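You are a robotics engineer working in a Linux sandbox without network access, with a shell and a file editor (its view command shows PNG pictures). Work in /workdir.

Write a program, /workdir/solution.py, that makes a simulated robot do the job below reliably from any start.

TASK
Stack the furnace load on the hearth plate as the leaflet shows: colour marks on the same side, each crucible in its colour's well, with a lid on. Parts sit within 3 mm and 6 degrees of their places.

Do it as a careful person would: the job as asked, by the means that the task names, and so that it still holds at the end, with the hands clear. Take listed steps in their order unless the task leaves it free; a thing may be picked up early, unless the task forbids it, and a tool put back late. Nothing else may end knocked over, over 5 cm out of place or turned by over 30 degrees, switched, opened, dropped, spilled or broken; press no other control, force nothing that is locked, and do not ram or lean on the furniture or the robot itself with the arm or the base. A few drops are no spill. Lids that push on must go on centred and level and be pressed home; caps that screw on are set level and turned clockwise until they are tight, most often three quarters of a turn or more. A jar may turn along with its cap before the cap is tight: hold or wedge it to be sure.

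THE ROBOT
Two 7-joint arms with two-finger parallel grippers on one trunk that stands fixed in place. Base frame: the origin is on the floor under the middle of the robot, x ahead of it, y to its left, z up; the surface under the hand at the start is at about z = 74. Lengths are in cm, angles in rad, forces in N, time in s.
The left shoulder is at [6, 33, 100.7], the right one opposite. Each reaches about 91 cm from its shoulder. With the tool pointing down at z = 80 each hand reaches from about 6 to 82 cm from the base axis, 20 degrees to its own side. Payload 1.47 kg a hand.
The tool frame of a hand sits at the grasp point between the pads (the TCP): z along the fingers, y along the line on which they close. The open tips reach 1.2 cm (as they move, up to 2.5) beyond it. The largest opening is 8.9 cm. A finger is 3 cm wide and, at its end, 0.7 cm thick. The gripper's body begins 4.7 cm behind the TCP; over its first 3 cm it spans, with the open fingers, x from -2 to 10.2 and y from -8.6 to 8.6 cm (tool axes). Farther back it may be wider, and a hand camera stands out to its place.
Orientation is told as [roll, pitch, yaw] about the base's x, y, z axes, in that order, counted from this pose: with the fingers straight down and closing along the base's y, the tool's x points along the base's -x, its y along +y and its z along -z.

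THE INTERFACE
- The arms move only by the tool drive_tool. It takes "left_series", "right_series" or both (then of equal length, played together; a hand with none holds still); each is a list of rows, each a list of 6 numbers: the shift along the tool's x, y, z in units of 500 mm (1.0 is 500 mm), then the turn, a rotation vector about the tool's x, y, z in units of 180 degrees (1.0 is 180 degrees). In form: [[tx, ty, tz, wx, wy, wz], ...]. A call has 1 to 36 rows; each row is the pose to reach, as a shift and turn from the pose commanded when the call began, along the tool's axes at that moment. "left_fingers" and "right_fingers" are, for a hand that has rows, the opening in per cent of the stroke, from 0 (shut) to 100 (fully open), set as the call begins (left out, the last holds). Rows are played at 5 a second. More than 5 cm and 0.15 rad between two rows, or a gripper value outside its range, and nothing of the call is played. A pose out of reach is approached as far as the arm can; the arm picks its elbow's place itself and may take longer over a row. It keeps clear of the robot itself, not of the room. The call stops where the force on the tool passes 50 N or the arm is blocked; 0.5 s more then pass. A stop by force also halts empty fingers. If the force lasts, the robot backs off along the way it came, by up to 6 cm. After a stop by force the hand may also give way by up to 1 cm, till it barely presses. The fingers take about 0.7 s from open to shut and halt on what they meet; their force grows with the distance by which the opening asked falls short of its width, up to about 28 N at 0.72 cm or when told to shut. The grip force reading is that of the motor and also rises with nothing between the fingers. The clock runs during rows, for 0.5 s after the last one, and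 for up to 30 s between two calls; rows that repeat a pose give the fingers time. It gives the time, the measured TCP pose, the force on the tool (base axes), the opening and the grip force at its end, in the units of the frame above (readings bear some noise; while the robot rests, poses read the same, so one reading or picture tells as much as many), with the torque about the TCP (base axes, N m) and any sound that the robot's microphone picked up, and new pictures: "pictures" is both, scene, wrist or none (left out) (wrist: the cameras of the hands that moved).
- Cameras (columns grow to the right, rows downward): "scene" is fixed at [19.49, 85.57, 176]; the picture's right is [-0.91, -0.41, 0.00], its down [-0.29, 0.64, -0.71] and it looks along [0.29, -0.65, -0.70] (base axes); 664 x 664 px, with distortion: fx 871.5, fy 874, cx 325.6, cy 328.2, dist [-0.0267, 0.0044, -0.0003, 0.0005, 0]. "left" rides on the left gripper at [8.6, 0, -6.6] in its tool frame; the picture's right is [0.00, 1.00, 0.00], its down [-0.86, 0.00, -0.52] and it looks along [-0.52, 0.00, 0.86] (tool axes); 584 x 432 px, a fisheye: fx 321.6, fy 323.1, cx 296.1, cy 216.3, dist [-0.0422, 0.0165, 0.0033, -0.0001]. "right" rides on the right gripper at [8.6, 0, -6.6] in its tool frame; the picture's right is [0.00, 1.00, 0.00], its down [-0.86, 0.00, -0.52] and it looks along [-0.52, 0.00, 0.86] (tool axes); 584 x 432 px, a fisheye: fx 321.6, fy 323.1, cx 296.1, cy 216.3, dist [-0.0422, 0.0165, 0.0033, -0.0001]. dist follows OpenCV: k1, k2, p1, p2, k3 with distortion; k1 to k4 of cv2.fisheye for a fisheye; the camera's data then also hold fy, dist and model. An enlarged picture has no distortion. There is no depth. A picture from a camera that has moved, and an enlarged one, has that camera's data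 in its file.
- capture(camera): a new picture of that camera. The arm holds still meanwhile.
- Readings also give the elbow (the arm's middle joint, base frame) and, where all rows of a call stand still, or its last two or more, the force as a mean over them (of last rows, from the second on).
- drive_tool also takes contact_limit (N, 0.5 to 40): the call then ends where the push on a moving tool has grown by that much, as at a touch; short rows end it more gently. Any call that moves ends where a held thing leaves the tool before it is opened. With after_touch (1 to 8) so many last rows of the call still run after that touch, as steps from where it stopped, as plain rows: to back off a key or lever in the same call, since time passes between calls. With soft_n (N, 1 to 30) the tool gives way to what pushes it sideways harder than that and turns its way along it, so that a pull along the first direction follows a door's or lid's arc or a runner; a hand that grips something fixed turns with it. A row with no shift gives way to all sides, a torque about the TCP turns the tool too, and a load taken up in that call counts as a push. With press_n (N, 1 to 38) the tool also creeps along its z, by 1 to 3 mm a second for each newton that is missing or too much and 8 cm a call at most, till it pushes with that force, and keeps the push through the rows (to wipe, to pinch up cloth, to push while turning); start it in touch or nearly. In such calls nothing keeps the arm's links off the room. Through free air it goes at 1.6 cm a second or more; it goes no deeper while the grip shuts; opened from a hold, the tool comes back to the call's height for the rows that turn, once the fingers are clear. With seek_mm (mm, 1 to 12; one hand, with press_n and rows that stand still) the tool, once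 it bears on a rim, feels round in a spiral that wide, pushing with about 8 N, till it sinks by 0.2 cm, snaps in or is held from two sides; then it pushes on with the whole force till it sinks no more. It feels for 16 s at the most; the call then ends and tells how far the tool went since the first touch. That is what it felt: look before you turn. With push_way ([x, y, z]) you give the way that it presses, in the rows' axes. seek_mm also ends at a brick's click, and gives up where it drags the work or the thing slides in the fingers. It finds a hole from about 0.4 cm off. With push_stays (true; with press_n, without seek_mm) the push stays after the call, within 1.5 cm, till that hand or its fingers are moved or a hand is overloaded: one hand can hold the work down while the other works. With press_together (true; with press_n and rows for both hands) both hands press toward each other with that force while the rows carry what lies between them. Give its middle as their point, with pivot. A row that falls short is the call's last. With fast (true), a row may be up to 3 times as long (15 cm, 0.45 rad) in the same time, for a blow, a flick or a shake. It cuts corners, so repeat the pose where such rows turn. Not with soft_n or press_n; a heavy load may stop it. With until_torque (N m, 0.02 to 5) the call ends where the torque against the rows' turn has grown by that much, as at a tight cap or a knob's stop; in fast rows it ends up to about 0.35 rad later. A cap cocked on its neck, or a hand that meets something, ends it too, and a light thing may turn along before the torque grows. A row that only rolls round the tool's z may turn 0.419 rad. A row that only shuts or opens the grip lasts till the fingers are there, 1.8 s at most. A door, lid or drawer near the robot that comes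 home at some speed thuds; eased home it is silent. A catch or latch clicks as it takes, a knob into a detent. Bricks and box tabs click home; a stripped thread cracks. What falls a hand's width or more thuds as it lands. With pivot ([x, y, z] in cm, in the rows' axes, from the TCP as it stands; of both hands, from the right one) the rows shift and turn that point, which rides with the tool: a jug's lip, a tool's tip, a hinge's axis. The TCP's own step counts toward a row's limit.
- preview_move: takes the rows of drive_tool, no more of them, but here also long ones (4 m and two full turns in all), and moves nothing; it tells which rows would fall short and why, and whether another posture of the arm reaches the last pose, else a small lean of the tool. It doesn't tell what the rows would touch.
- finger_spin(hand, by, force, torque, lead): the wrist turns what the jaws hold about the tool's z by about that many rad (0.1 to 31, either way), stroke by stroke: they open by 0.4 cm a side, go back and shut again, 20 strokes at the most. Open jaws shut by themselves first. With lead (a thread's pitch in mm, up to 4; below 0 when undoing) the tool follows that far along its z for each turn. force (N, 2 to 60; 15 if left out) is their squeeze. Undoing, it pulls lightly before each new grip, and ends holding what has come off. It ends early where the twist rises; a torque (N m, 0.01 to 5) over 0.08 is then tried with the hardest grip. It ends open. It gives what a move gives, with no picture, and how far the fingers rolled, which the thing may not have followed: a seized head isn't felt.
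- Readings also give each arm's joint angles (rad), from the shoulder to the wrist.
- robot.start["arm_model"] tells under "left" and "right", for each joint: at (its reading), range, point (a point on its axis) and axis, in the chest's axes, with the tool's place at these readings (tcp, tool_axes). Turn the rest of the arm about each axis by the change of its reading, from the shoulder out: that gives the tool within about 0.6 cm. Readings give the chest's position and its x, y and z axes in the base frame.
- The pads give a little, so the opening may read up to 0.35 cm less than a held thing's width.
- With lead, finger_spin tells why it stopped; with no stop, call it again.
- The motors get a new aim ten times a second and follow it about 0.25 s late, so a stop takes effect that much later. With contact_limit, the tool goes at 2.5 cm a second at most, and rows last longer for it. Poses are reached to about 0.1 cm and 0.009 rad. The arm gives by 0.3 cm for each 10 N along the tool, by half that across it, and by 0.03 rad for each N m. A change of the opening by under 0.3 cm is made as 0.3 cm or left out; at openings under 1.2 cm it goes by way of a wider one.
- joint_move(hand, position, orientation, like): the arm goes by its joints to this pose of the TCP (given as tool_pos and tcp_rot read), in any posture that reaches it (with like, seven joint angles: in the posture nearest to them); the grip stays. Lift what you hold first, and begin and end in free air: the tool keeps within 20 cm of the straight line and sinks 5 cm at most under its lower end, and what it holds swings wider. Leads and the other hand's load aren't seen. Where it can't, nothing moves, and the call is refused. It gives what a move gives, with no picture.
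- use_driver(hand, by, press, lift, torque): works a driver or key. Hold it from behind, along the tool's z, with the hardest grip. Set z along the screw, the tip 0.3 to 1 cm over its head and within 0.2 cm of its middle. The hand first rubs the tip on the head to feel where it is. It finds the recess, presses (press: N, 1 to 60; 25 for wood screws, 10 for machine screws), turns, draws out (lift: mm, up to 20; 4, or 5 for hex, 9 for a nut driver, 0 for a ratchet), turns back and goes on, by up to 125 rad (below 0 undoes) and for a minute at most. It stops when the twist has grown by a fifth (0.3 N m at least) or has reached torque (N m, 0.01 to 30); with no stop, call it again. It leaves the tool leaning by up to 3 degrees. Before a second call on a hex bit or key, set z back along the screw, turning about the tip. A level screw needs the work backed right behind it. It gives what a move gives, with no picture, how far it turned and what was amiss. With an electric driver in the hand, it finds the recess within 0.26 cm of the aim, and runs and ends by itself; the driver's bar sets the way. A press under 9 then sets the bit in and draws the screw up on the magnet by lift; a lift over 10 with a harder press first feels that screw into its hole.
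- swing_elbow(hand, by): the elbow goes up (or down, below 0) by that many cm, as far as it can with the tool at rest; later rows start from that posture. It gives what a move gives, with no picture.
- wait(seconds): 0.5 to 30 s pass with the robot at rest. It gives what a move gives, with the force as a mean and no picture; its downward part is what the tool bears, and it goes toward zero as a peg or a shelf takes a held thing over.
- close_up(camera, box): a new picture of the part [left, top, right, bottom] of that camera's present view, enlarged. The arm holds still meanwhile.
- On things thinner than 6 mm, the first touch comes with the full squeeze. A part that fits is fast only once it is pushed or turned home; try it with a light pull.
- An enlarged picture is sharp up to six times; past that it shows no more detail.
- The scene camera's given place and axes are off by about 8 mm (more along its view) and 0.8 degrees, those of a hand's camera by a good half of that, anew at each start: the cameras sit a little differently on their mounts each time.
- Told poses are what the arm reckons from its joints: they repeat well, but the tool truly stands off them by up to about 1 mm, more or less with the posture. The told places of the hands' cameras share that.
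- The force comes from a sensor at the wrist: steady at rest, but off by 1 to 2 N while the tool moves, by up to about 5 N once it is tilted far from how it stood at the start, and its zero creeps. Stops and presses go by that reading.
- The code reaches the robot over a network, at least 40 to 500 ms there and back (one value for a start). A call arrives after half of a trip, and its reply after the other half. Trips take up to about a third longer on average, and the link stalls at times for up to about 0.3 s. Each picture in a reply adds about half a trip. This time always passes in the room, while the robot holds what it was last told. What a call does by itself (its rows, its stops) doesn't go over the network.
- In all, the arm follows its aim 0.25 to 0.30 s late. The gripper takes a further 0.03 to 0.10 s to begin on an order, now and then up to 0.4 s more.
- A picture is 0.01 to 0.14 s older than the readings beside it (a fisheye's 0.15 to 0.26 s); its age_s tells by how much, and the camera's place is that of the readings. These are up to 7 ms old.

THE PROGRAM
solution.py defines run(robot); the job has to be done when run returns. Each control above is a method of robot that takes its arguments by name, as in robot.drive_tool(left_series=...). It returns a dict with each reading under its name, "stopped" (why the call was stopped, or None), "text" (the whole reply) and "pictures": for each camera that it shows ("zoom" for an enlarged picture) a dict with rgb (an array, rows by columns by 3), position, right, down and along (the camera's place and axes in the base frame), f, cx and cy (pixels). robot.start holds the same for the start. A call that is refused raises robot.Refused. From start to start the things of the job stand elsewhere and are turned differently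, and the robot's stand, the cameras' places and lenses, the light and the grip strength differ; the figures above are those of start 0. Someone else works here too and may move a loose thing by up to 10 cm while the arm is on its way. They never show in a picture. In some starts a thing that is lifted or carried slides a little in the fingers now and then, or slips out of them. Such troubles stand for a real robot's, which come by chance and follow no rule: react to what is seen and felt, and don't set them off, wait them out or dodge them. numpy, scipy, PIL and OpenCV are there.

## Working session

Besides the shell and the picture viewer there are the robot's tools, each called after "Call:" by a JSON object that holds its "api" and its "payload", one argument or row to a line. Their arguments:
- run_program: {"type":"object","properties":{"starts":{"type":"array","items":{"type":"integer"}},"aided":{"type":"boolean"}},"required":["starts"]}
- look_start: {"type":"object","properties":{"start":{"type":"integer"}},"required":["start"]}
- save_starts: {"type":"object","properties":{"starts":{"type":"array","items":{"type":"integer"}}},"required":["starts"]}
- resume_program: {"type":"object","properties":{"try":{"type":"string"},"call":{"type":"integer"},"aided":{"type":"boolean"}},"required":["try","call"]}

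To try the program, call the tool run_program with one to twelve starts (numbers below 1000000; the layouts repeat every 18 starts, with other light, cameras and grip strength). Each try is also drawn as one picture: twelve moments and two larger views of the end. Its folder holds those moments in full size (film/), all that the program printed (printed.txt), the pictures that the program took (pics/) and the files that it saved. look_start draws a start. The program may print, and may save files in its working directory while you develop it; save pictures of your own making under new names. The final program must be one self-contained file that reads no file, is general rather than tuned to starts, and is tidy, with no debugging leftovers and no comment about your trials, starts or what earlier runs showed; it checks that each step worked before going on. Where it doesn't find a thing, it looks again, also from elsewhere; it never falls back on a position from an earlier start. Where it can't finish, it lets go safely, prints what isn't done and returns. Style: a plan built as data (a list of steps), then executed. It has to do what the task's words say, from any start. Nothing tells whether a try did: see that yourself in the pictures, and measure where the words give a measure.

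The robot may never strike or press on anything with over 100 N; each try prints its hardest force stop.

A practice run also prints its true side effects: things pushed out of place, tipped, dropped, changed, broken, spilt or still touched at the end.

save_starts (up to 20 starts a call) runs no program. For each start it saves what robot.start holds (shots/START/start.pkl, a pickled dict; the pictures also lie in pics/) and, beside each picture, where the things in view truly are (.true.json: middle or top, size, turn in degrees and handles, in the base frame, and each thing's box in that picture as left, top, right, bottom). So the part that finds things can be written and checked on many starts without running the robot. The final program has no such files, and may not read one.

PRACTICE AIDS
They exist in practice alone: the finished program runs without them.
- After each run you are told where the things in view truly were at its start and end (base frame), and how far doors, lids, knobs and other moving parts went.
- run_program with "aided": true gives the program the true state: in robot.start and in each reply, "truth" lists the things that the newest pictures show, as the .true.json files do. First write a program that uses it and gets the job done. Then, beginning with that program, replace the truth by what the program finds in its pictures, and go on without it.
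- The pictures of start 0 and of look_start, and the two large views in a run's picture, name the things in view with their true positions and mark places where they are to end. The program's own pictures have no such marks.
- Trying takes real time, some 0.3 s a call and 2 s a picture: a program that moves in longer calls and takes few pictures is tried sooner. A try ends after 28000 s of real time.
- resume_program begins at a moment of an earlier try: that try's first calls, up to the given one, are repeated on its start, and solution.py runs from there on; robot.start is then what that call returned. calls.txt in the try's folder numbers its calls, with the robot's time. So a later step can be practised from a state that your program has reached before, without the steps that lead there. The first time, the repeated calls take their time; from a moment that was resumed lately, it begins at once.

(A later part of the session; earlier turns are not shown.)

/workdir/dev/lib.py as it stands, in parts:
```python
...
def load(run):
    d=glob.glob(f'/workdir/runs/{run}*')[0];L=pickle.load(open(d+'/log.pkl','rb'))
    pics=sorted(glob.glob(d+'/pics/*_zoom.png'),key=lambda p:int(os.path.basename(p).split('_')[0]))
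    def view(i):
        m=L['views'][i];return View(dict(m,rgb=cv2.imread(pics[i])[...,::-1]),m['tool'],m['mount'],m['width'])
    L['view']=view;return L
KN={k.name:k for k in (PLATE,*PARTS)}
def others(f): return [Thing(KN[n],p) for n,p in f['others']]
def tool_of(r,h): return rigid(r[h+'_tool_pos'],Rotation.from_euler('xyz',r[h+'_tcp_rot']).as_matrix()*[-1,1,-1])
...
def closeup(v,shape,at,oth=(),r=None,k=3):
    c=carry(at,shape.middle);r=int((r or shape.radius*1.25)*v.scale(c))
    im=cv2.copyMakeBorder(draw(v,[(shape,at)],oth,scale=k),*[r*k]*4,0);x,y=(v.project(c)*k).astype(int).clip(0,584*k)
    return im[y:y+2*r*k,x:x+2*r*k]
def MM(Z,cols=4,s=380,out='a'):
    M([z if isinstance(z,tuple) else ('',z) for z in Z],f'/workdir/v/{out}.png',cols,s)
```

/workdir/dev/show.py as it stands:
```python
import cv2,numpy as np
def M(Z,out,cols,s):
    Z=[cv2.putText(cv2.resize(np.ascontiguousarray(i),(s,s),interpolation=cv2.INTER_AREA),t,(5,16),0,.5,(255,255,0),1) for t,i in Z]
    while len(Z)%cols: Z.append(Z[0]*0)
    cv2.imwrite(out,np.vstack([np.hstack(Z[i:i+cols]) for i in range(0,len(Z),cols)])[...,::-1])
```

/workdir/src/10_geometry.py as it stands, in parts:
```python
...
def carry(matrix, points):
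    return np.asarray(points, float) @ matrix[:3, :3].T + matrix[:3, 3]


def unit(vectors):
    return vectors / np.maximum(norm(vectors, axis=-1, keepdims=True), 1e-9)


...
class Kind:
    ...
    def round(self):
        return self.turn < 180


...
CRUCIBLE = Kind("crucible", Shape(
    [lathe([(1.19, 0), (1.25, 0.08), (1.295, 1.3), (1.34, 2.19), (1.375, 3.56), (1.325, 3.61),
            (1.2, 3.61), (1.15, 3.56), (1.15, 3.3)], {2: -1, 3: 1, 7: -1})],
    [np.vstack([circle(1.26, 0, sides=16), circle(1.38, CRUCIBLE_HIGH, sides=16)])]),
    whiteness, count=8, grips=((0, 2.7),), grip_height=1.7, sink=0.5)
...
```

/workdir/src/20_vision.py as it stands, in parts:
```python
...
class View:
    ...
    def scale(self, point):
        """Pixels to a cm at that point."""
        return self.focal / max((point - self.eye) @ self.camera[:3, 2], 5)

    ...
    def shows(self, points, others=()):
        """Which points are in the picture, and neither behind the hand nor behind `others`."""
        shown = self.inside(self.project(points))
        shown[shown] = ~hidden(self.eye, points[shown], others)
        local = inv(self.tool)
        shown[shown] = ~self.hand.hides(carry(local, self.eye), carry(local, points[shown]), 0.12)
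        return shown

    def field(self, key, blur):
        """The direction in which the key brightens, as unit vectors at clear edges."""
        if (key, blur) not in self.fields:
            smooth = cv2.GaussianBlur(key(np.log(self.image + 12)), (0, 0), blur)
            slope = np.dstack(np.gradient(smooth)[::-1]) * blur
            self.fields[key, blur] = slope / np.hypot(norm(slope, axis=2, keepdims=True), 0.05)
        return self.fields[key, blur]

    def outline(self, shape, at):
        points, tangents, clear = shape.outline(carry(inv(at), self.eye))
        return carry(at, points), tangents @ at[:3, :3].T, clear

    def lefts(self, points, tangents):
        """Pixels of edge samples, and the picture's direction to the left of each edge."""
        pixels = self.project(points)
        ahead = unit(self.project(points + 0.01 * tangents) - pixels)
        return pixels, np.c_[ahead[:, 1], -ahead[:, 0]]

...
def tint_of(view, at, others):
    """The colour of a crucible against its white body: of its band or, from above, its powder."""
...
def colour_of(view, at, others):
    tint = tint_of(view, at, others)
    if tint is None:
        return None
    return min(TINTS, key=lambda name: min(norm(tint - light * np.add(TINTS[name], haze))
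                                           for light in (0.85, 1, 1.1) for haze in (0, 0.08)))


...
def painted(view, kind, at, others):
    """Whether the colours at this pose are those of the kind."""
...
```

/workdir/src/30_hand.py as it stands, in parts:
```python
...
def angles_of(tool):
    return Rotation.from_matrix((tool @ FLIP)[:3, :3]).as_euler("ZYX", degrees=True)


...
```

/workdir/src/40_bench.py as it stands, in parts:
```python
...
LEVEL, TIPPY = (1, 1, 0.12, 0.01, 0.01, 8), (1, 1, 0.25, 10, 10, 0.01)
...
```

```bash
cd /workdir; f=runs/015_start5/out.txt; n=$(grep -n 'STEP first prop' $f | head -1 | cut -d: -f1);  m=$(grep -n 'STEP second prop' $f | head -1 | cut -d: -f1); sed -n "$n,${m}p" $f | cut -c1-260; echo; n=$(grep -n 'STEP shelf' $f | head -1 | cut -d: -f1);  m=$(grep -n 'STEP black' $f | head -1 | cut -d: -f1); sed -n "$n,${m}p" $f | cut -c1-220
```

```text
  95.2 == STEP first prop
  95.2   grasp left [70.51 40.45 74.31|90.4 0.0 -0.0] tool [ 0. -0. -0.] w 1.6 cost 1.7
 115.2   c42 left {'contact_limit': 4} [70.31, 40.36, 82.14] w 2.66 F [0.1, 0.2, 0.4]  
 115.2     v15 measure prop [70.41 40.28 74.61|91.3 0.0 -0.0] d [ 0.02 -0.06 -0.  ] tool [0.11 0.09 7.53] s0.95 sh1.00
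 115.2     v15 measure prop [70.39 40.28 74.59|91.3 0.0 -0.0] d [ 0.33 -0.06  0.37] tool [0.09 0.08 7.55] s0.94 sh1.00
 117.5   c44 left {'contact_limit': 4} [70.48, 40.2, 81.53] w 2.66 F [0.1, -0.1, 0.1]  
 118.9   c45 left {'left_fingers': 0.0} [70.49, 40.21, 81.54] w 1.58 F [0.2, 0.0, 0.3]  
 123.2     v16 sight_load prop [58.21 18.06 83.81|87.2 -0.1 -1.9] d [ 0.14  0.01 -0.08] tool [ 0.07 -0.02  7.01] s0.93 sh0.75
 123.2     grip [0.07 -0.02 7.01|-90.3 0.0 -2.0]
 123.2     v16 sight_base plate [57.37 6.52 76.20|-93.6 0.0 0.0] d [-0.02 -0.01 -0.01] tool [-0.12 11.56 14.6 ] s1.00 sh0.62
 128.1   c50 left {'contact_limit': 4} [58.3, 18.04, 84.16] w 1.58 F [0.0, 0.1, -0.8]  
 128.1     v17 sight_load prop [58.22 18.06 77.24|86.6 -0.0 -1.5] d [ 0.08 -0.01  0.09] tool [ 0.15 -0.02  6.92] s0.90 sh0.68
 128.1     grip [0.15 -0.02 6.92|-90.4 0.0 -3.4]
 128.1     v17 sight_base plate [57.40 6.55 76.18|-93.5 0.0 0.0] d [ 0.03  0.03 -0.02] tool [ 0.13 11.52  7.98] s0.89 sh0.26
 130.5   c53 left {'contact_limit': 4} [58.42, 18.09, 83.45] w 1.58 F [-0.2, 0.3, 0.5] TOUCH 
 133.5   c54 left {'press_n': 6, 'soft_n': 1} [58.48, 18.09, 82.82] w 1.58 F [0.9, -0.1, 3.3]  
 150.6   c55 left {'press_n': 8, 'seek_mm': 3} [58.64, 18.21, 82.82] w 1.58 F [-5.3, -2.7, 10.3]  the left tool went since the first touch: [0.15, 0.09, -0.01]
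 150.6 !! put the part does not go into its place
 150.6 == STEP first prop
 153.0     v18 sight_load prop [58.12 18.14 83.89|86.4 -0.1 -0.3] d [ 0.02 -0.02 -0.01] tool [ 0.17 -0.01  6.93] s0.92 sh0.67
 153.0     grip [0.17 -0.01 6.93|-90.3 -0.2 -3.8]
 153.0     v18 sight_base plate [57.29 6.63 76.18|-93.9 -0.0 0.0] d [-0.12  0.08 -0.  ] tool [ 0.6  11.57 14.56] s0.99 sh0.63
 156.9   c59 left {'contact_limit': 4} [58.36, 18.14, 84.01] w 1.58 F [0.1, -0.1, -0.8]  
 156.9     v19 sight_load prop [58.04 18.17 77.09|86.4 0.2 0.2] d [ 0.   -0.01 -0.  ] tool [0.18 0.01 6.93] s0.95 sh0.67
 156.9     grip [0.18 0.01 6.93|-90.4 -0.3 -3.9]
 156.9     v19 sight_base plate [57.33 6.67 76.18|-93.9 0.0 0.0] d [ 0.05  0.04 -0.  ] tool [ 0.34 11.53  7.81] s0.87 sh0.26
 159.4   c62 left {'contact_limit': 4} [58.37, 18.2, 83.43] w 1.58 F [-0.1, 0.0, 0.5] TOUCH 
 162.4   c63 left {'press_n': 6, 'soft_n': 1} [58.48, 18.21, 82.82] w 1.58 F [-0.6, -0.5, 3.8]  
 179.2   c64 left {'press_n': 8, 'seek_mm': 3} [58.66, 18.13, 82.78] w 1.58 F [-2.7, 2.2, 8.4]  the left tool went since the first touch: [0.18, -0.04, -0.02]
 179.2 !! put the part does not go into its place
 179.2 == STEP first prop
 179.2 !! set aside
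 187.1   c67 left {'contact_limit': 4} [45.62, 7.44, 82.14] w 1.58 F [0.0, 0.2, -0.5]  
 188.7   c68 left {'contact_limit': 4} [45.65, 7.39, 81.62] w 1.58 F [0.2, -0.2, 0.4] TOUCH 
 190.1   c69 left {'left_fingers': 26.741573033707866} [45.65, 7.39, 81.62] w 2.3 F [0.0, -0.2, 0.3]  
 191.3   grasp left [45.36 7.45 74.70|86.0 -0.0 0.0] tool [-4.  0.  0.] w 1.6 cost 1.2
 196.0   c73 left {'contact_limit': 4} [45.22, 7.51, 81.78] w 2.74 F [0.1, 0.0, 0.4]  
 196.0     v21 measure prop [45.27 7.50 74.25|85.8 -0.0 -0.0] d [-0.27  0.03 -0.37] tool [ 0.06 -0.    7.53] s1.00 sh1.00
 196.0     v21 measure prop [45.26 7.50 74.23|85.8 -0.0 -0.0] d [ 0.04 -0.    0.02] tool [ 0.04 -0.    7.55] s1.00 sh1.00
 197.5   c75 left {'contact_limit': 4} [45.25, 7.5, 81.14] w 2.74 F [0.0, 0.0, 0.3]  
 198.9   c76 left {'left_fingers': 0.0} [45.25, 7.5, 81.14] w 1.58 F [0.0, 0.1, 0.3]  
 202.6     v22 sight_load prop [58.08 18.29 83.91|85.9 0.0 0.7] d [-0.07  0.03  0.06] tool [-0.05 -0.03  6.83] s0.99 sh0.76
 202.6     grip [-0.05 -0.03 6.83|-90.0 0.0 0.7]
 202.6     v22 sight_base plate [57.15 6.76 76.16|-94.4 0.0 0.0] d [-0.18  0.09 -0.02] tool [-0.15 11.54 14.59] s1.00 sh0.62
 206.4   c80 left {'contact_limit': 4} [58.05, 18.27, 83.94] w 1.58 F [0.0, 0.2, -0.8]  
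 206.4     v23 sight_load prop [58.06 18.27 77.08|85.4 0.2 0.1] d [-0.01  0.01 -0.03] tool [-0.06 -0.03  6.86] s0.95 sh0.76
 206.4     grip [-0.06 -0.03 6.86|-90.0 0.1 0.6]
 206.4     v23 sight_base plate [57.20 6.67 76.18|-94.4 0.0 0.0] d [ 0.05 -0.09  0.02] tool [ 0.02 11.59  7.82] s0.83 sh0.25
 210.0   c83 left {'contact_limit': 4} [58.11, 18.2, 82.34] w 1.58 F [-0.4, 0.3, 0.8] TOUCH 
 210.0   SHORT first prop [ 0.03 -0.01  0.1 ]
 211.4   c84 left {'left_fingers': 26.741573033707866} [58.12, 18.2, 82.34] w 2.3 F [-0.2, 0.0, 0.4]  
 212.6   SITS first prop True [0.04 0.09 0.08|179.9 0.0 -0.0] s0.97 sh0.91
 212.6 == STEP second prop

 534.7 == STEP shelf
 534.7   grasp left [70.10 7.26 75.75|-89.6 -0.0 -0.0] tool [-90.  -0.  -0.] w 5.4 cost 2.0
 550.7   c270 left {'contact_limit': 4} [70.06, 7.23, 77.68] w 6.34 F [0.3, -0.4, 0.2]  
 550.7     v78 measure shelf [70.06 7.24 75.60|-89.7 0.0 -0.0] d [-0.02 -0.03 -0.11] tool [-0.01 -0.    2.08] s0.89 sh0.85
 550.7     v78 measure shelf [70.06 7.24 75.60|-89.7 0.0 -0.0] d [-0.03 -0.41  0.29] tool [-0.01 -0.    2.08] s0.88 sh0.85
 552.1   c272 left {'contact_limit': 4} [70.09, 7.27, 76.86] w 6.34 F [0.5, -0.4, 0.3]  
 553.5   c273 left {'left_fingers': 0.0} [70.06, 7.27, 76.86] w 5.4 F [0.4, -0.7, 0.5]  
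 555.1   c274 left {} [70.07, 7.26, 87.04] w 1.12 F [0.6, -0.4, 0.4] stopped in row 5 (left hand): the held thing left the tool; the commanded pose is now the measured one 
 559.3   v79 refresh gone new shelf(70.3,7.2,t0)
 559.3 !! put the part slipped out of the fingers
 559.3 == STEP shelf
 559.3   grasp left [70.26 7.18 75.69|-89.5 0.0 -0.0] tool [-89.   0.  -0.] w 5.4 cost 2.1
 575.7   c280 left {'contact_limit': 4} [70.24, 7.2, 77.52] w 6.26 F [0.1, -0.1, 0.4]  
 575.7     v81 measure shelf [70.26 7.19 75.63|-89.4 0.0 -0.0] d [ 0.04  0.14 -0.08] tool [ 0.01 -0.02  1.89] s0.87 sh0.85
 575.7     v81 measure shelf [70.26 7.19 75.63|-89.4 0.0 -0.0] d [ 0.04 -0.24  0.32] tool [ 0.01 -0.01  1.89] s0.86 sh0.85
 577.3   c282 left {'contact_limit': 4} [70.25, 7.2, 76.98] w 6.26 F [0.2, -0.4, 0.4]  
 578.7   c283 left {'left_fingers': 0.0} [70.25, 7.2, 76.99] w 5.4 F [0.4, -0.4, 0.4]  
 582.6     v82 sight_load shelf [50.15 6.62 85.67|-93.9 0.5 -0.2] d [0.03 0.01 0.01] tool [-0.01 -0.03  1.35] s0.89 sh0.74
 582.6     grip [-0.01 -0.03 1.35|-0.1 -0.2 -0.4]
 582.6     v82 sight_base plate [57.21 6.65 76.15|-94.4 0.0 -0.0] d [0.05 0.04 0.02] tool [-0.49 -7.03 10.89] s1.00 sh0.13
 585.4   c288 left {'contact_limit': 4} [57.21, 6.66, 86.5] w 5.4 F [0.4, -0.4, -2.7]  
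 585.4     v83 sight_load shelf [57.25 6.66 85.16|-94.4 -0.1 -0.3] d [ 0. -0.  0.] tool [-0.01 -0.03  1.35] s0.90 sh0.75
 585.4     grip [-0.01 -0.03 1.35|-0.1 -0.2 -0.6]
 589.1   c291 left {'contact_limit': 4} [57.19, 6.64, 84.6] w 5.4 F [0.4, -0.2, -1.9] TOUCH 
 589.1   SHORT shelf [ 0.03 -0.01  0.  ]
 590.5   c292 left {'left_fingers': 69.6629213483146} [57.19, 6.64, 84.59] w 6.16 F [0.2, -0.3, 0.4]  
 591.7   SITS shelf True [0.05 0.04 0.03|-0.1 0.2 -1.2] s0.86 sh0.95
 591.7 == STEP black crucible
```

```bash
cd /workdir; ctx(){ grep -n -B$3 -A$4 -m1 "$2" runs/015_start$1/out.txt | cut -d' ' -f2- | cut -c1-330; echo "-------"; }; ctx 7 'fell short' 6 3; ctx 10 'fell short' 9 7; ctx 13 'cannot be placed' 9 14; ctx 17 'did not close' 8 8
```

```text
716.7   c363 right {'contact_limit': 4} [76.15, -24.11, 78.78] w 2.88 F [-0.3, -0.1, -0.1]  
716.7     v110 measure lid [76.15 -24.07 74.51|0.1 -0.0 0.0] d [-0.05  0.02 -0.04] tool [ 0.02 -0.02  4.27] s0.98 sh0.96
716.7     v110 measure lid [76.11 -24.10 74.45|-0.0 0.0 0.0] d [0.21 0.17 0.31] tool [-0.03 -0.02  4.33] s0.97 sh0.97
718.4   c365 right {'contact_limit': 4} [76.19, -24.13, 78.13] w 2.88 F [-0.6, -0.3, -0.1]  
719.8   c366 right {'right_fingers': 0.0} [76.19, -24.13, 78.14] w 1.21 F [-0.6, -0.2, 0.5]  
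721.8   c367 right {} [76.07, -24.07, 91.43] w 1.21 F [-0.6, -0.1, -0.5]  right hand out of reach, approached as far as the arm can: row 5 (row 5: the arm is stretched; short by 1.5 cm and 0.0 rad)
721.8 !! put the right arm fell short
721.8 == STEP lid of the purple crucible
726.5     v111 sight_load lid [61.65 -6.97 89.30|34.3 -0.0 0.1] d [-0.01  0.01  0.01] tool [-0.01 -0.01  3.62] s0.88 sh0.45
726.5     grip [-0.01 -0.01 3.62|30.0 0.2 0.1]
-------
329.7     v49 sight_load crucible [59.43 4.18 84.60|-84.0 0.2 -0.1] d [ 0.02  0.03 -0.  ] tool [ 0.01 -0.03  4.17] s0.94 sh0.78
329.7     grip [0.01 -0.03 4.17|14.9 0.0 0.1]
329.7     v49 sight_base plate [59.76 -1.67 75.96|92.4 0.0 -0.0] d [-0.03  0.11 -0.2 ] tool [ 5.64  1.74 12.78] s0.92 sh0.44
330.7   c166 right {} [59.42, 4.15, 88.82] w 2.66 F [-0.1, -0.3, 0.0]  right hand out of reach, approached as far as the arm can: row 1 (row 1: joint 1 at its end (1 is at the shoulder); short by 1.3 cm and 0.052 rad)
333.1   c167 right {'contact_limit': 4} [59.6, 4.63, 84.97] w 2.66 F [-0.2, -0.3, -0.1]  right hand out of reach, approached as far as the arm can: row 9 (row 9: joint 1 at its end (1 is at the shoulder); short by 0.6 cm and 0.0 rad)
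333.1     v50 sight_load crucible [59.62 4.65 80.80|-86.5 0.3 -0.0] d [ 0.    0.01 -0.  ] tool [ 0.01 -0.03  4.17] s0.98 sh0.78
333.1     grip [0.01 -0.03 4.17|14.9 -0.0 0.0]
333.1     v50 sight_base plate [59.87 -1.76 76.09|92.1 -0.0 -0.0] d [ 0.11 -0.09  0.13] tool [6.19 1.76 8.85] s0.81 sh0.30
334.1   c169 right {} [59.69, 4.76, 83.63] w 2.66 F [-0.2, -0.1, 0.0]  right hand out of reach, approached as far as the arm can: row 1 (row 1: joint 1 at its end (1 is at the shoulder); short by 0.9 cm and 0.0 rad)
334.1 !! put the right arm fell short
334.1 == STEP blue crucible
335.1   c170 right {} [59.74, 4.65, 84.74] w 2.66 F [0.1, -0.1, 0.0]  right hand out of reach, approached as far as the arm can: row 1 (row 1: joint 1 at its end (1 is at the shoulder); short by 1.4 cm and 0.0 rad)
335.1 !! put the right arm fell short
335.1 == STEP blue crucible
335.1 !! set aside
336.0   c171 right {} [59.76, 4.53, 85.84] w 2.66 F [-0.1, -0.3, 0.0]  right hand out of reach, approached as far as the arm can: row 1 (row 1: joint 1 at its end (1 is at the shoulder); short by 1.0 cm and 0.0 rad)
336.0 !! set_aside the right arm fell short
-------
715.3   c391 right {'right_fingers': 21.91011235955056} [62.94, -14.66, 89.43] w 1.95 F [0.6, 0.1, 0.4]  
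716.5   SITS lid of the purple crucible True [0.12 -0.06 0.07|-89.9 -0.9 0.5] s0.95 sh0.98
716.5 == STEP lid of the orange crucible
716.5   grasp left [78.08 7.29 74.53|-0.2 -0.0 0.0] tool [-15. -20.   0.] w 1.2 cost 9.4
731.7   c397 left {'contact_limit': 4} [77.84, 7.29, 79.16] w 2.88 F [0.4, -0.9, -0.2]  
731.7     v119 measure lid [78.04 7.30 74.55|-0.2 -0.0 -0.0] d [-0.01  0.04  0.  ] tool [-1.4  -0.06  4.39] s1.00 sh0.97
731.7     v119 measure lid [78.00 7.31 74.43|0.1 -0.0 -0.0] d [0.09 0.01 0.29] tool [-1.49 -0.06  4.49] s1.00 sh0.97
733.2   c399 left {'contact_limit': 4} [77.82, 7.29, 78.45] w 2.88 F [0.2, -0.6, -0.1]  
734.8   c400 left {'left_fingers': 0.0} [77.78, 7.38, 78.43] w 1.15 F [0.2, -0.8, -0.3]  
734.8 !! put the part cannot be placed as it is held
734.8 == STEP lid of the orange crucible
734.8 !! put the part cannot be placed as it is held
734.8 == STEP lid of the orange crucible
734.8 !! set aside
746.8   c403 left {'contact_limit': 4} [50.62, -11.96, 79.06] w 1.15 F [-0.3, -1.1, -0.2]  
749.0   c404 left {'contact_limit': 4} [50.63, -11.98, 78.07] w 1.15 F [-0.3, -1.2, 0.1] TOUCH 
750.4   c405 left {'left_fingers': 21.91011235955056} [50.63, -11.98, 78.07] w 1.95 F [-0.3, -1.1, -0.1]  
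751.6   grasp right [50.82 -12.18 74.19|-31.1 -0.1 0.1] tool [59. -0. -0.] w 1.2 cost 1.5
767.3   c411 right {'contact_limit': 4} [50.91, -12.31, 78.4] w 2.85 F [0.6, 0.3, 0.2]  
767.3     v121 measure lid [50.92 -12.15 74.25|-30.6 0.0 0.0] d [-0.16 -0.21 -0.3 ] tool [ 0.16 -0.08  4.15] s0.95 sh0.94
767.3     v121 measure lid [50.90 -12.21 74.17|-30.7 0.0 0.0] d [-0.03  0.02  0.02] tool [ 0.1  -0.07  4.23] s0.95 sh0.94
768.7   c413 right {'contact_limit': 4} [50.94, -12.29, 77.72] w 2.85 F [0.8, 0.3, 0.2]  
770.1   c414 right {'right_fingers': 0.0} [50.95, -12.29, 77.75] w 1.2 F [0.8, 0.2, 0.8]  
774.1     v122 sight_load lid [62.70 -19.45 89.17|-31.5 -0.0 0.3] d [-0.01  0.01 -0.04] tool [ 0.06 -0.01  3.62] s0.88 sh0.45
-------
  v178 refresh gone lid(67.0,55.1,t7) new
  grasp right [60.51 -31.87 74.26|-0.0 -0.9 -5.6] tool [31. -8. -5.] w 1.2 cost 8.0
  c533 right {'contact_limit': 4} [60.6, -31.43, 78.7] w 2.85 F [-0.3, -0.1, 0.2]  
    v180 measure lid [60.48 -31.90 74.57|0.0 -0.0 -0.0] d [-0.18 -0.16  0.01] tool [-0.91 -0.02  4.06] s0.84 sh0.80
    v180 measure lid [60.25 -32.05 74.15|0.2 0.0 0.0] d [-0.2  -0.14 -0.  ] tool [-1.23 -0.05  4.43] s0.85 sh0.75
  c535 right {'contact_limit': 4} [60.51, -31.98, 77.99] w 2.85 F [-0.3, 0.3, 2.7]  
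  c536 right {'right_fingers': 0.0} [60.39, -31.94, 77.92] w 0.0 F [-0.4, -0.3, 0.0]  
  c537 right {'right_fingers': 32.58426966292134} [60.43, -31.93, 78.0] w 2.89 F [0.5, 0.3, 2.1]  
!! put the fingers did not close on the part
== STEP lid of the orange crucible
  grasp right [62.14 -30.80 74.51|0.1 -0.0 0.0] tool [-135.    0.    0.] w 1.2 cost 6.8
  v181 refresh gone lid(62.1,-30.8,t0) lid(60.3,-32.1,t0) new lid(63.2,-31.4,t0)
  grasp right [63.20 -31.39 74.48|-0.1 0.0 -0.0] tool [-0.  0. -0.] w 1.2 cost 2.1
  c544 right {'contact_limit': 4} [63.13, -31.43, 78.75] w 2.89 F [-0.1, -0.7, 0.2]  
    v183 measure lid [63.17 -31.39 74.51|-0.6 -0.0 -0.0] d [-0.04  0.01 -0.04] tool [ 0.05 -0.05  4.24] s0.99 sh0.96
    v183 measure lid [63.13 -31.39 74.45|-0.1 -0.0 -0.0] d [0.24 0.   0.3 ] tool [ 0.01 -0.05  4.3 ] s0.97 sh0.97
  c546 right {'contact_limit': 4} [63.21, -31.37, 78.07] w 2.89 F [-0.2, -0.2, 0.0]  
-------
```

```bash
cd /workdir; cat > dev/t30.py <<'E'
import sys; sys.path.insert(0,'/workdir/dev')
from lib import *
import pickle
S=pickle.load(open('/workdir/shots/10/start.pkl','rb'))
for h in('left','right'): print(h,np.array(S['arm_model'][h]['range']).T)
for s in [4,5,6,7,8,9,10,11,13,14,15,17]:
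    L=pickle.load(open(f'/workdir/runs/015_start{s}/log.pkl','rb'))
    for h in('left','right'):
        J=np.array([r[h+'_joint angles'] for n,k,r in L['calls'] if h+'_joint angles' in r])
        print(s,h,'first',J[0].round(1),'min',J[6:].min(0).round(1),'max',J[6:].max(0).round(1))
E
python dev/t30.py
```

```text
left [[-3.054 -2.025 -3.054 -0.052 -3.054 -1.658 -3.054]
 [ 3.054  2.059  3.054  3.159  3.054  3.107  3.054]]
right [[-3.054 -2.025 -3.054 -0.052 -3.054 -1.658 -3.054]
 [ 3.054  2.059  3.054  3.159  3.054  3.107  3.054]]
4 left first [ 0.9 -0.4 -0.5  2.2 -0.2  1.4 -1.1] min [-0.5 -0.4 -0.3  0.9 -1.   0.2 -1.5] max [1.  0.9 0.7 2.5 0.2 1.5 1.7]
4 right first [ 1.1 -0.2 -0.6  2.  -0.1  1.4 -2.6] min [-0.3 -0.5 -0.7  0.8 -1.   0.3 -1.6] max [1.2 1.1 0.4 2.5 0.5 1.3 1.7]
5 left first [-0.3 -0.3 -0.6  2.2 -0.2  1.2  0.1] min [-0.9 -0.4 -0.1  0.9 -1.2  0.3 -1.4] max [0.5 1.1 1.  2.5 0.3 1.4 1.9]
5 right first [ 0.4  0.   0.1  1.7 -0.   1.4 -2.6] min [-0.3 -0.4 -0.4  0.9 -1.1  0.3 -1.4] max [0.8 1.  0.9 2.5 0.1 1.4 1.8]
6 left first [-0.7 -0.3 -0.1  2.2 -0.   1.2  0. ] min [-2.3  0.3  0.7  0.7 -1.3  0.5 -1.2] max [ 0.2  1.4  2.2  2.4 -0.5  1.7  1.9]
6 right first [ 0.9 -0.3 -0.2  2.1 -0.1  1.4 -2.5] min [-0.4 -0.4 -0.4  0.9 -1.1  0.3 -1.4] max [0.8 0.9 0.9 2.5 0.2 1.5 1.8]
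7 left first [-0.4 -0.3 -0.3  2.2 -0.1  1.2  0.1] min [-2.3 -0.5  0.3  0.6 -1.2  0.4 -1.4] max [0.5 1.5 2.2 2.4 0.7 1.7 1.8]
7 right first [-0.5  0.1 -0.2  1.7  0.   1.3  2.4] min [-0.7 -0.4 -0.5  0.4 -1.2  0.3 -1.3] max [0.5 1.2 1.2 2.5 0.1 1.6 1.8]
8 left first [ 0.6 -0.1 -0.1  2.1 -0.   1.2 -1.2] min [-2.3 -0.4  0.   0.9 -1.1  0.3 -1.4] max [0.8 1.2 2.2 2.5 0.3 1.6 1.7]
8 right first [ 1.4 -0.5 -0.9  2.1 -0.4  1.3 -2.4] min [-0.  -0.6 -1.1  1.  -1.2  0.3 -1.7] max [1.3 1.  0.1 2.4 0.8 1.3 1.9]
9 left first [ 0.7 -0.2 -0.2  2.  -0.   1.3 -1.2] min [-0.9 -0.4 -0.   0.9 -1.   0.3 -1.5] max [0.9 1.  1.2 2.5 0.1 1.5 1.7]
9 right first [ 1.4 -0.5 -0.8  2.1 -0.4  1.5 -2.4] min [ 0.1 -0.6 -1.   1.  -1.1  0.3 -1.7] max [1.1 1.  0.1 2.4 0.7 1.3 1.9]
10 left first [ 1.  -0.4 -0.6  2.  -0.2  1.4 -1.1] min [-0.7 -0.4 -0.4  0.9 -1.   0.2 -1.5] max [1.1 0.9 0.8 2.5 0.2 1.6 1.8]
10 right first [ 1.8 -0.4 -1.4  2.  -0.4  1.3 -2.5] min [ 0.3 -1.6 -2.2  0.8 -1.6  0.3 -1.7] max [3.1 1.1 0.1 2.4 0.7 2.1 2.4]
11 left first [ 0.5 -0.3 -0.1  2.2 -0.   1.2 -1.3] min [-2.3 -0.5  0.1  0.9 -1.   0.3 -1.5] max [0.7 1.1 2.2 2.5 0.3 1.5 1.8]
11 right first [-1.  -0.3  0.1  2.   0.   1.4  2.3] min [-2.5 -0.8 -0.1  0.6 -1.2  0.3 -1.4] max [0.4 1.3 2.5 2.5 0.4 1.6 1.8]
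13 left first [ 0.6 -0.4 -0.   2.1 -0.   1.5  0. ] min [-0.7 -0.4 -0.1  0.9 -0.9  0.3 -1.5] max [0.9 1.1 0.8 2.5 0.1 1.4 1.7]
13 right first [ 1.2 -0.4 -0.9  2.1 -0.3  1.3 -2.8] min [-0.1 -0.5 -0.9  0.3 -1.   0.3 -1.6] max [1.2 1.2 0.3 2.5 0.8 1.6 1.7]
14 left first [ 1.1 -0.5 -0.6  2.1 -0.3  1.5 -1. ] min [-0.3 -0.4 -0.4  1.  -1.1  0.2 -1.6] max [1.  1.  0.5 2.5 0.6 1.4 1.8]
14 right first [ 0.5 -0.   0.1  1.8  0.   1.3 -2.6] min [-0.3 -0.4 -0.4  0.9 -1.1  0.3 -1.4] max [0.8 0.9 0.9 2.5 0.1 1.4 1.7]
15 left first [ 0.8 -0.2 -0.3  2.  -0.   1.3 -1.2] min [-0.6 -0.4 -0.1  0.9 -1.   0.3 -1.4] max [1.  1.  0.8 2.5 0.1 1.4 1.7]
15 right first [ 1.4 -0.5 -0.8  2.  -0.4  1.5 -2.4] min [-0.3 -0.5 -0.9  1.  -1.1  0.3 -1.6] max [1.2 1.  0.4 2.5 0.7 1.3 1.8]
17 left first [-0.7 -0.3 -0.1  2.  -0.   1.4  0. ] min [-2.4 -0.7  0.6  0.6 -1.3  0.3 -1.3] max [0.2 1.6 2.5 2.5 0.7 1.7 1.9]
17 right first [ 1.  -0.2 -0.4  2.  -0.1  1.3 -2.6] min [-0.1 -0.4 -0.7  0.9 -0.8  0.3 -1.5] max [1.1 1.  0.6 2.5 0.4 1.5 2.2]
```

```bash
cd /workdir; cat > dev/t31.py <<'E'
import sys; sys.path.insert(0,'/workdir/dev')
from lib import *
for s,h in [(10,'right'),(17,'left'),(11,'right'),(4,'left')]:
    L=pickle.load(open(f'/workdir/runs/015_start{s}/log.pkl','rb'))
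    R=[r for n,k,r in L['calls'] if h+'_series' in k]
    E=np.array([r[h+'_elbow'] for r in R]); print(s,h,'elbow min z',E[:,2].min(), 'n',len(R))
    for i,r in enumerate(R):
        if i<9 or abs(abs(r[h+'_tool_pos'][1])-46)<.2 and abs(r[h+'_tool_pos'][0]-40)<.2:
            if i<9 and s in(11,4): continue
            print(' ',i,r['time'],np.round(r[h+'_tool_pos']),angles_of(tool_of(r,h)).round(),np.round(r[h+'_joint angles'],1),np.round(r[h+'_elbow']))
E
python dev/t31.py
```

```text
10 right elbow min z 101.39 n 149
  0 11.1 [ 50. -21.  99.] [90.  0.  0.] [ 1.5 -0.1 -1.2  2.  -0.1  1.2 -1.2] [ 11. -35. 130.]
  1 13.9 [ 50. -21.  99.] [15. -0.  0.] [ 1.4 -0.1 -1.1  2.  -0.1  1.2  0.1] [ 10. -35. 130.]
  2 16.1 [ 40. -46.  98.] [-20.   0.  -0.] [ 0.8 -0.7 -0.9  2.3 -0.5  1.3  0.5] [ -2. -47. 126.]
  3 48.9 [61. -5. 89.] [-70.   0.   0.] [ 1.   0.7 -0.7  1.5  0.5  1.2  1.4] [ 21. -17. 121.]
  4 52.6 [54. -1. 88.] [-10. -40.   0.] [ 1.7  0.5 -1.1  2.2 -0.3  0.3  1.3] [  8. -16. 125.]
  5 56.0 [64.  1. 89.] [30.  5. -0.] [ 0.6  0.9 -0.2  0.9  0.2  1.4 -0.1] [ 28. -18. 114.]
  6 59.3 [59. -5. 89.] [ 80. -30.  -0.] [ 0.3  0.4  0.1  1.9  0.7  0.7 -1.5] [ 20. -29. 126.]
  7 62.4 [57.  1. 89.] [130.  -0.  -0.] [ 0.5  0.6  0.   1.5 -0.   1.1 -1.7] [ 23. -22. 123.]
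  8 66.0 [57.  0. 93.] [ 59. -17.   0.] [ 0.6  0.3 -0.1  1.8  0.2  0.8 -0.6] [ 18. -25. 127.]
  10 80.7 [ 40. -46.  98.] [-20.  -0.  -0.] [ 0.7 -0.6 -0.9  2.3 -0.5  1.3  0.4] [ -2. -45. 127.]
  24 129.1 [ 40. -46.  98.] [-20.   0.   0.] [ 0.8 -0.7 -0.9  2.3 -0.5  1.3  0.5] [ -2. -47. 126.]
  57 357.1 [ 40. -46.  98.] [-20.  -0.   0.] [ 1.4 -1.5 -1.   2.2 -1.1  2.   1. ] [  6. -62. 105.]
  69 419.1 [ 40. -46.  98.] [-20.   0.  -0.] [ 1.5 -1.6 -0.9  2.2 -1.1  2.1  1. ] [  7. -62. 104.]
  84 552.6 [ 40. -46.  98.] [-20.   0.  -0.] [ 1.  -0.9 -1.   2.3 -0.7  1.5  0.6] [ -2. -53. 121.]
  110 674.5 [ 40. -46.  98.] [-20.   0.  -0.] [ 1.3 -1.4 -1.   2.2 -1.   1.8  0.9] [  3. -61. 110.]
  133 761.3 [ 40. -46.  98.] [-20.  -0.  -0.] [ 1.3 -1.4 -1.   2.3 -1.   1.8  0.9] [  3. -61. 110.]
  148 849.2 [ 40. -46.  98.] [-20.   0.   0.] [ 1.3 -1.3 -1.   2.3 -1.   1.8  0.9] [  3. -61. 110.]
17 left elbow min z 98.8 n 236
  0 4.5 [ 32.  64. 109.] [50.  0.  0.] [-0.7 -0.3 -0.1  2.  -0.   1.4  0. ] [  4.  32. 130.]
  1 6.7 [40. 46. 98.] [20. -0.  0.] [-0.5 -0.4  0.1  2.4  0.   1.1 -0.1] [  1.  30. 130.]
  2 19.1 [56. -0. 96.] [  0. -31.  -0.] [-0.2  0.3  0.9  2.  -0.9  0.7  1.3] [ 18.  31. 128.]
  3 25.3 [64.  6. 89.] [72.  0.  0.] [ 0.   0.8  0.7  1.3 -0.5  1.2  1.9] [ 30.  30. 119.]
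  4 29.4 [57.  1. 88.] [ 12. -40.  -0.] [ 0.1  0.4  0.6  2.  -1.3  0.8  1.8] [ 21.  28. 126.]
  5 33.0 [65.  1. 88.] [-29.   5.  -0.] [ 0.2  1.1  0.8  0.9 -0.7  1.5  0.2] [ 32.  25. 112.]
  6 36.7 [62.  6. 89.] [-79. -30.   0.] [-0.7  1.   1.3  1.8 -0.7  0.8 -0.6] [ 29.  45. 115.]
  7 40.1 [61. -1. 89.] [-128.   -0.    0.] [-0.1  1.   1.1  1.3 -0.9  1.4 -1.3] [ 32.  31. 115.]
  8 45.8 [40. 46. 98.] [20. -0.  0.] [-2.3  0.7  2.2  2.3 -0.6  1.3  0.5] [ -2.  48. 125.]
  10 95.3 [40. 46. 98.] [20.  0.  0.] [-2.3  0.7  2.2  2.3 -0.6  1.3  0.5] [ -3.  48. 125.]
  102 675.7 [40. 46. 98.] [20.  0. -0.] [-2.4  0.6  2.2  2.3 -0.5  1.3  0.4] [ -2.  46. 126.]
  144 828.6 [40. 46. 98.] [20. -0. -0.] [-2.3  0.7  2.2  2.3 -0.6  1.3  0.5] [ -3.  48. 125.]
  156 926.2 [40. 46. 98.] [20. -0. -0.] [-2.3  0.8  2.2  2.3 -0.6  1.3  0.5] [ -3.  49. 124.]
  168 993.0 [40. 46. 98.] [20.  0.  0.] [-2.2  0.8  2.1  2.3 -0.7  1.4  0.6] [ -2.  51. 123.]
  207 1130.2 [40. 46. 98.] [20. -0.  0.] [-2.2  0.8  2.1  2.3 -0.7  1.4  0.6] [ -2.  51. 123.]
  233 1261.5 [40. 46. 98.] [20.  0. -0.] [-2.2  0.8  2.1  2.3 -0.7  1.4  0.6] [ -2.  51. 123.]
  235 1307.2 [40. 46. 98.] [20. -0. -0.] [-2.3  0.8  2.2  2.3 -0.6  1.4  0.5] [ -3.  50. 124.]
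11 right elbow min z 103.91 n 143
  9 83.9 [ 40. -46.  98.] [-20.   0.  -0.] [-0.4 -0.4 -0.   2.4 -0.   1.2 -0. ] [  1. -31. 130.]
  11 105.3 [ 40. -46.  98.] [-20.  -0.   0.] [-0.3 -0.4 -0.   2.4 -0.   1.1 -0. ] [  1. -31. 130.]
  25 174.5 [ 40. -46.  98.] [-20.  -0.   0.] [-0.2 -0.4 -0.1  2.4 -0.1  1.1  0. ] [ -0. -32. 130.]
  52 353.1 [ 40. -46.  98.] [-20.  -0.   0.] [-0.3 -0.4 -0.1  2.4 -0.   1.1 -0. ] [  1. -32. 130.]
  101 528.4 [ 40. -46.  98.] [-20.  -0.   0.] [-1.3 -0.5  0.8  2.3  0.4  1.2 -0.4] [  6. -21. 128.]
  125 651.5 [ 40. -46.  98.] [-20.  -0.   0.] [-2.4  0.7  2.2  2.3 -0.5  1.3  0.5] [ -3. -47. 126.]
  139 719.9 [ 40. -46.  98.] [-20.  -0.   0.] [-2.3  0.8  2.2  2.3 -0.6  1.4  0.5] [ -3. -50. 124.]
  142 816.2 [ 40. -46.  98.] [-20.  -0.   0.] [-2.5  0.6  2.3  2.3 -0.4  1.2  0.4] [ -3. -44. 127.]
4 left elbow min z 114.5 n 140
  10 46.2 [40. 46. 98.] [20. -0.  0.] [-0.5 -0.4  0.2  2.4  0.1  1.1 -0.1] [  1.  29. 130.]
  12 96.1 [40. 46. 98.] [20. -0. -0.] [-0.5 -0.4  0.2  2.4  0.1  1.1 -0.1] [  1.  29. 130.]
  26 141.3 [40. 46. 98.] [20. -0.  0.] [-0.4 -0.4  0.   2.4  0.   1.2 -0. ] [  1.  31. 130.]
  64 271.7 [40. 46. 98.] [20.  0.  0.] [-0.4 -0.4 -0.   2.4 -0.   1.1 -0. ] [  1.  31. 130.]
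  77 369.9 [40. 46. 98.] [20.  0. -0.] [-0.4 -0.4  0.   2.4  0.   1.1 -0. ] [  1.  31. 130.]
  101 559.4 [40. 46. 98.] [20. -0. -0.] [-0.2 -0.4 -0.2  2.4 -0.1  1.1  0. ] [ -0.  33. 130.]
  125 691.7 [40. 46. 98.] [20. -0.  0.] [-0.2 -0.4 -0.2  2.4 -0.1  1.2  0. ] [ -0.  33. 130.]
  139 760.5 [40. 46. 98.] [20. -0. -0.] [ 0.  -0.4 -0.3  2.4 -0.1  1.1  0.1] [ -1.  35. 130.]
```

```bash
cd /workdir; cat > dev/t32.py <<'E'
import sys; sys.path.insert(0,'/workdir/dev')
from lib import *
L=load('015_start17');Z=[]
def near(L,vi,kind,xy,r=1.2):
    return [f for f in L['fits'] if f['view']==vi and f['kind']==kind and norm(f['pose'][:2,3]-xy)<r]
for vi,kind,xy in [(22,'prop',(58,28.9)),(26,'prop',(57.6,28.9)),(178,'lid',(60.5,-31.9)),(179,'lid',(60.5,-31.9)),(180,'lid',(60.5,-31.9)),(177,'lid',(60.5,-31.9))]:
    F=near(L,vi,kind,xy);print(vi,L['views'][vi]['who'],[(round(f['support'],2),round(f['share'],2),f['pose'][:3,3].round(1).tolist()) for f in F])
    v=L['view'](vi)
    if F:
        f=max(F,key=lambda f:f['support']);Z.append((f'{vi}',closeup(v,KN[kind].shape,f['pose'],others(f),r=5)))
L=load('015_start9')
for vi in(83,84,85):
    for f in L['fits']:
        if f['view']==vi and f['slack']==LEVEL and norm(f['start'][:2,3]-(60.7,15))<10 and 'discover' not in f['who']: print(vi,f['kind'],f['start'][:3,3].round(2),f['pose'][:3,3].round(2),round(f['support'],2),round(f['share'],2))
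    print(L['views'][vi]['who'],angles_of(L['views'][vi]['tool']).round(),L['views'][vi]['tool'][:3,3].round())
Z+=[L['view'](i).image.astype(np.uint8) for i in(83,84)]
MM(Z)
E
python dev/t32.py; grep -n 'refresh' runs/015_start17/out.txt | tail -8 | cut -c1-250
```

```text
22 look_at [(np.float64(0.8), np.float64(1.0), [58.1, 28.9, 74.6]), (np.float64(0.65), np.float64(1.0), [57.5, 28.9, 74.2])]
26 look_at [(np.float64(0.75), np.float64(1.0), [57.6, 28.9, 74.6]), (np.float64(0.71), np.float64(1.0), [57.6, 28.9, 74.2])]
178 approach []
179 approach []
180 pick [(np.float64(0.84), np.float64(0.8), [60.5, -31.9, 74.6]), (np.float64(0.85), np.float64(0.75), [60.3, -32.1, 74.2]), (np.float64(0.87), np.float64(0.66), [60.5, -31.9, 74.4]), (np.float64(0.92), np.float64(0.76), [60.5, -31.9, 74.5])]
177 put []
83 crucible [60.71 15.11 74.56] [60.72 15.21 74.69] 0.98 1.0
83 crucible [60.62 15.02 74.16] [60.66 15.15 74.33] 0.75 1.0
83 lid [65.43 18.59 74.56] [65.47 18.75 74.6 ] 1.0 1.0
83 lid [65.43 18.57 74.16] [65.46 18.71 74.2 ] 0.87 1.0
83 lid [53.98 21.03 74.56] [53.84 21.18 74.53] 0.88 1.0
83 lid [53.79 21.04 74.16] [53.64 21.21 74.15] 0.9 1.0
approach [ 46. -10.   0.] [60. 15. 91.]
84 crucible [60.72 15.22 74.56] [60.71 15.1  74.56] 1.0 1.0
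84 crucible [60.72 15.22 74.16] [60.71 15.1  74.21] 1.0 1.0
84 lid [65.47 18.75 74.56] [65.42 18.57 74.54] 1.0 1.0
84 lid [65.54 18.8  74.16] [65.48 18.62 74.17] 1.0 1.0
84 lid [53.73 21.12 74.56] [53.93 20.94 74.56] 0.85 1.0
84 lid [53.64 21.21 74.16] [53.83 21.01 74.16] 0.87 1.0
look_at [  0. -31.  -0.] [57. 15. 96.]
85 crucible [60.71 15.1  74.56] [60.65 15.18 74.67] 0.99 1.0
85 crucible [60.62 15.01 74.16] [60.59 15.12 74.37] 0.87 1.0
85 lid [65.42 18.57 74.56] [65.38 18.7  74.6 ] 1.0 1.0
85 lid [65.42 18.55 74.16] [65.32 18.65 74.15] 0.8 1.0
85 lid [54.02 20.99 74.56] [53.77 21.15 74.51] 0.85 1.0
85 lid [53.83 21.01 74.16] [53.58 21.17 74.13] 0.89 1.0
approach [ 45. -10.  -0.] [60. 15. 91.]
97: 645.2   v79 refresh gone green(65.0,34.1,t6) prop(57.4,28.9,t0) new green(64.7,33.7,t0)
98: 678.0   v83 refresh gone new prop(74.1,-32.2,t0) prop(60.9,-30.6,t0)
118: 718.2   v89 refresh gone green(65.1,34.0,t6) new green(64.7,33.7,t0) lid(67.0,55.1,t7)
138: 755.2   v94 refresh gone red(58.8,23.3,t9) new red(58.7,23.8,t0)
177: 831.5   v105 refresh gone prop(60.9,-30.6,t0) new
196: 863.7   v110 refresh gone new lid(60.5,-31.9,t6)
442:1299.9   v178 refresh gone lid(67.0,55.1,t7) new
453:1333.9   v181 refresh gone lid(62.1,-30.8,t0) lid(60.3,-32.1,t0) new lid(63.2,-31.4,t0)
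```

View /workdir/v/a.png

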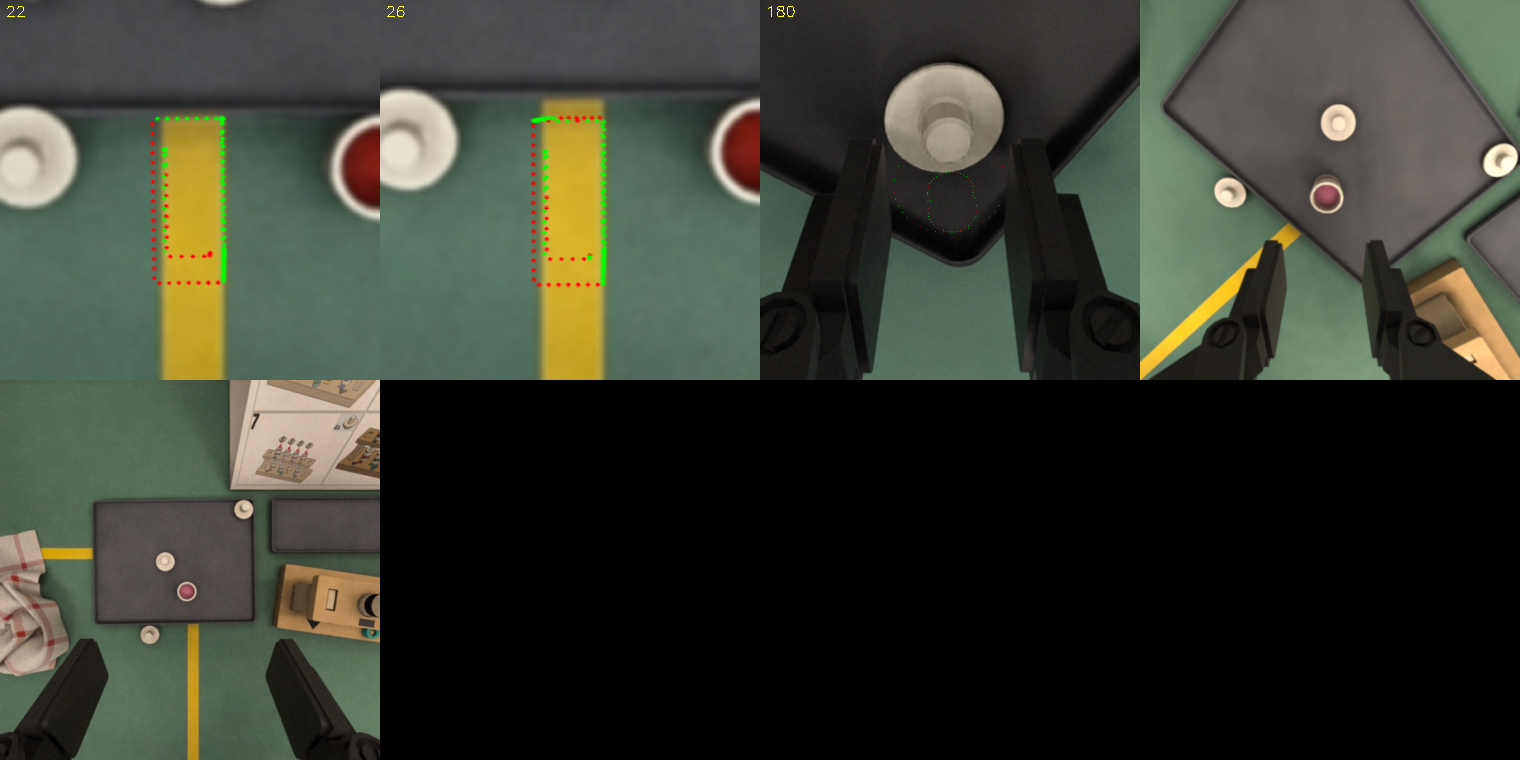

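```bash
cd /workdir; cat > dev/t33.py <<'E'
import sys; sys.path.insert(0,'/workdir/dev')
from lib import *
from multiprocessing import Pool
def polarity(view,kind,at,oth):
    P,T,c=view.outline(kind.shape,at); ok=view.shows(P,oth)&c
    if ok.sum()<5: return 0
    u,n=view.lefts(P[ok],T[ok]); f=view.field(kind.key,1.0)
    return float((cv2.remap(f,u[None].astype(np.float32),None,cv2.INTER_LINEAR)[0]*n).sum(1).mean())
def job(run):
    L=load(run);out=[];best={}
    for f in L['fits']:
        if f['kind'] in('crucible','lid','prop','ring','shelf') and f['support']>.65 and f['share']>.5 and f['who'][0] in('measure','sits'):
            k=(f['view'],f['kind'],*(f['pose'][:2,3]/2).round())
            if k not in best or f['support']>best[k]['support']: best[k]=f
    vi=-1
    for k in sorted(best):
        f=best[k]
        if f['view']!=vi: vi=f['view'];v=L['view'](vi)
        kind=KN[f['kind']];oth=others(f);at=f['pose']
        d=dict(run=run,view=vi,kind=f['kind'],pose=at,support=f['support'],who=f['who'],vwho=L['views'][vi]['who'],pol=polarity(v,kind,at,oth),scale=v.scale(at[:3,3]),painted=painted(v,kind,at,oth),others=f['others'])
        if kind is CRUCIBLE:
            d['tint']=tint_of(v,at,oth);d['col']=colour_of(v,at,oth)
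            eye=carry(inv(at),v.eye);d['slant']=norm(unit(eye)[:2])
        out.append(d)
    return out
if __name__=='__main__':
    runs=['014_start1']+[os.path.basename(p) for p in glob.glob('/workdir/runs/015_*')]
    D=sum(Pool(8).map(job,runs),[]);pickle.dump(D,open('/workdir/v/D.pkl','wb'));print(len(D))
E
sed -i "s#d=glob.glob(f'/workdir/runs/{run}\*')\[0\]#d=f'/workdir/runs/{run}'#" dev/lib.py; nproc; time python dev/t33.py
cat > dev/t34.py <<'E'
import sys; sys.path.insert(0,'/workdir/dev')
from lib import *
D=pickle.load(open('/workdir/v/D.pkl','rb'))
for k in('crucible','lid','prop','ring','shelf'):
    for w in('discover','refresh','pick','sits'):
        P=[d['pol'] for d in D if d['kind']==k and d['painted'] and (w=='sits' and d['who'][0]=='sits' or d['who'][0]!='sits' and next(x for x in d['who'] if x in('discover','refresh','pick'))==w)]
        print(k,w,np.histogram(P,np.arange(-.1,1.01,.1))[0],(np.array(P)<-.1).sum())
E
python dev/t34.py
```

```text
2
5178
crucible discover [ 0  0  2 13  9  1  0  3 42 82 18] 0
crucible refresh [  0   0   1   0   0   0  19  20 104 402 193] 0
crucible pick [ 0  0  0  0  0  7 20 49 25  3  0] 0
crucible sits [ 0  0  0  0  0  0  0  0  0 96  5] 0
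lid discover [  5  18  60 192 309 233  62   7   0   0 125] 0
lid refresh [   0    0    1    0    1    0    2    7    7   10 1145] 0
lid pick [ 0  0  0  0  0  3  1  3  3 51 48] 0
lid sits [  0   0   0   0   0   0   0   1   6  75 118] 0
prop discover [ 1  3  2  3  5 11 11  6 16 23  9] 0
prop refresh [ 0  0  0  0  2  3  5  2 12  8  0] 0
prop pick [ 0  0  1  9 14  4  0  0  0  0  0] 0
prop sits [ 0  1 11 28 11  1  0  0  0  0  0] 0
ring discover [ 0  0  0  0  1  0  0  0  5  3 13] 0
ring refresh [ 0  0  0  0  0  3  4  4 43  0  2] 0
ring pick [0 0 0 0 1 0 6 9 0 0 0] 0
ring sits [ 0  0  0  0  0  0  0  0  0 18  8] 0
shelf discover [ 0  0  0  0  0  0  0  2 12  0  0] 0
shelf refresh [ 0  0  0  0  0  0  0  5 33  0  0] 0
shelf pick [ 0  0  0  0  0  0  0  2 12  0  0] 0
shelf sits [ 0  0  0  0  0  0  0 13  0  0  0] 0
real	1m2.671s
user	1m57.250s
sys	0m4.415s
```

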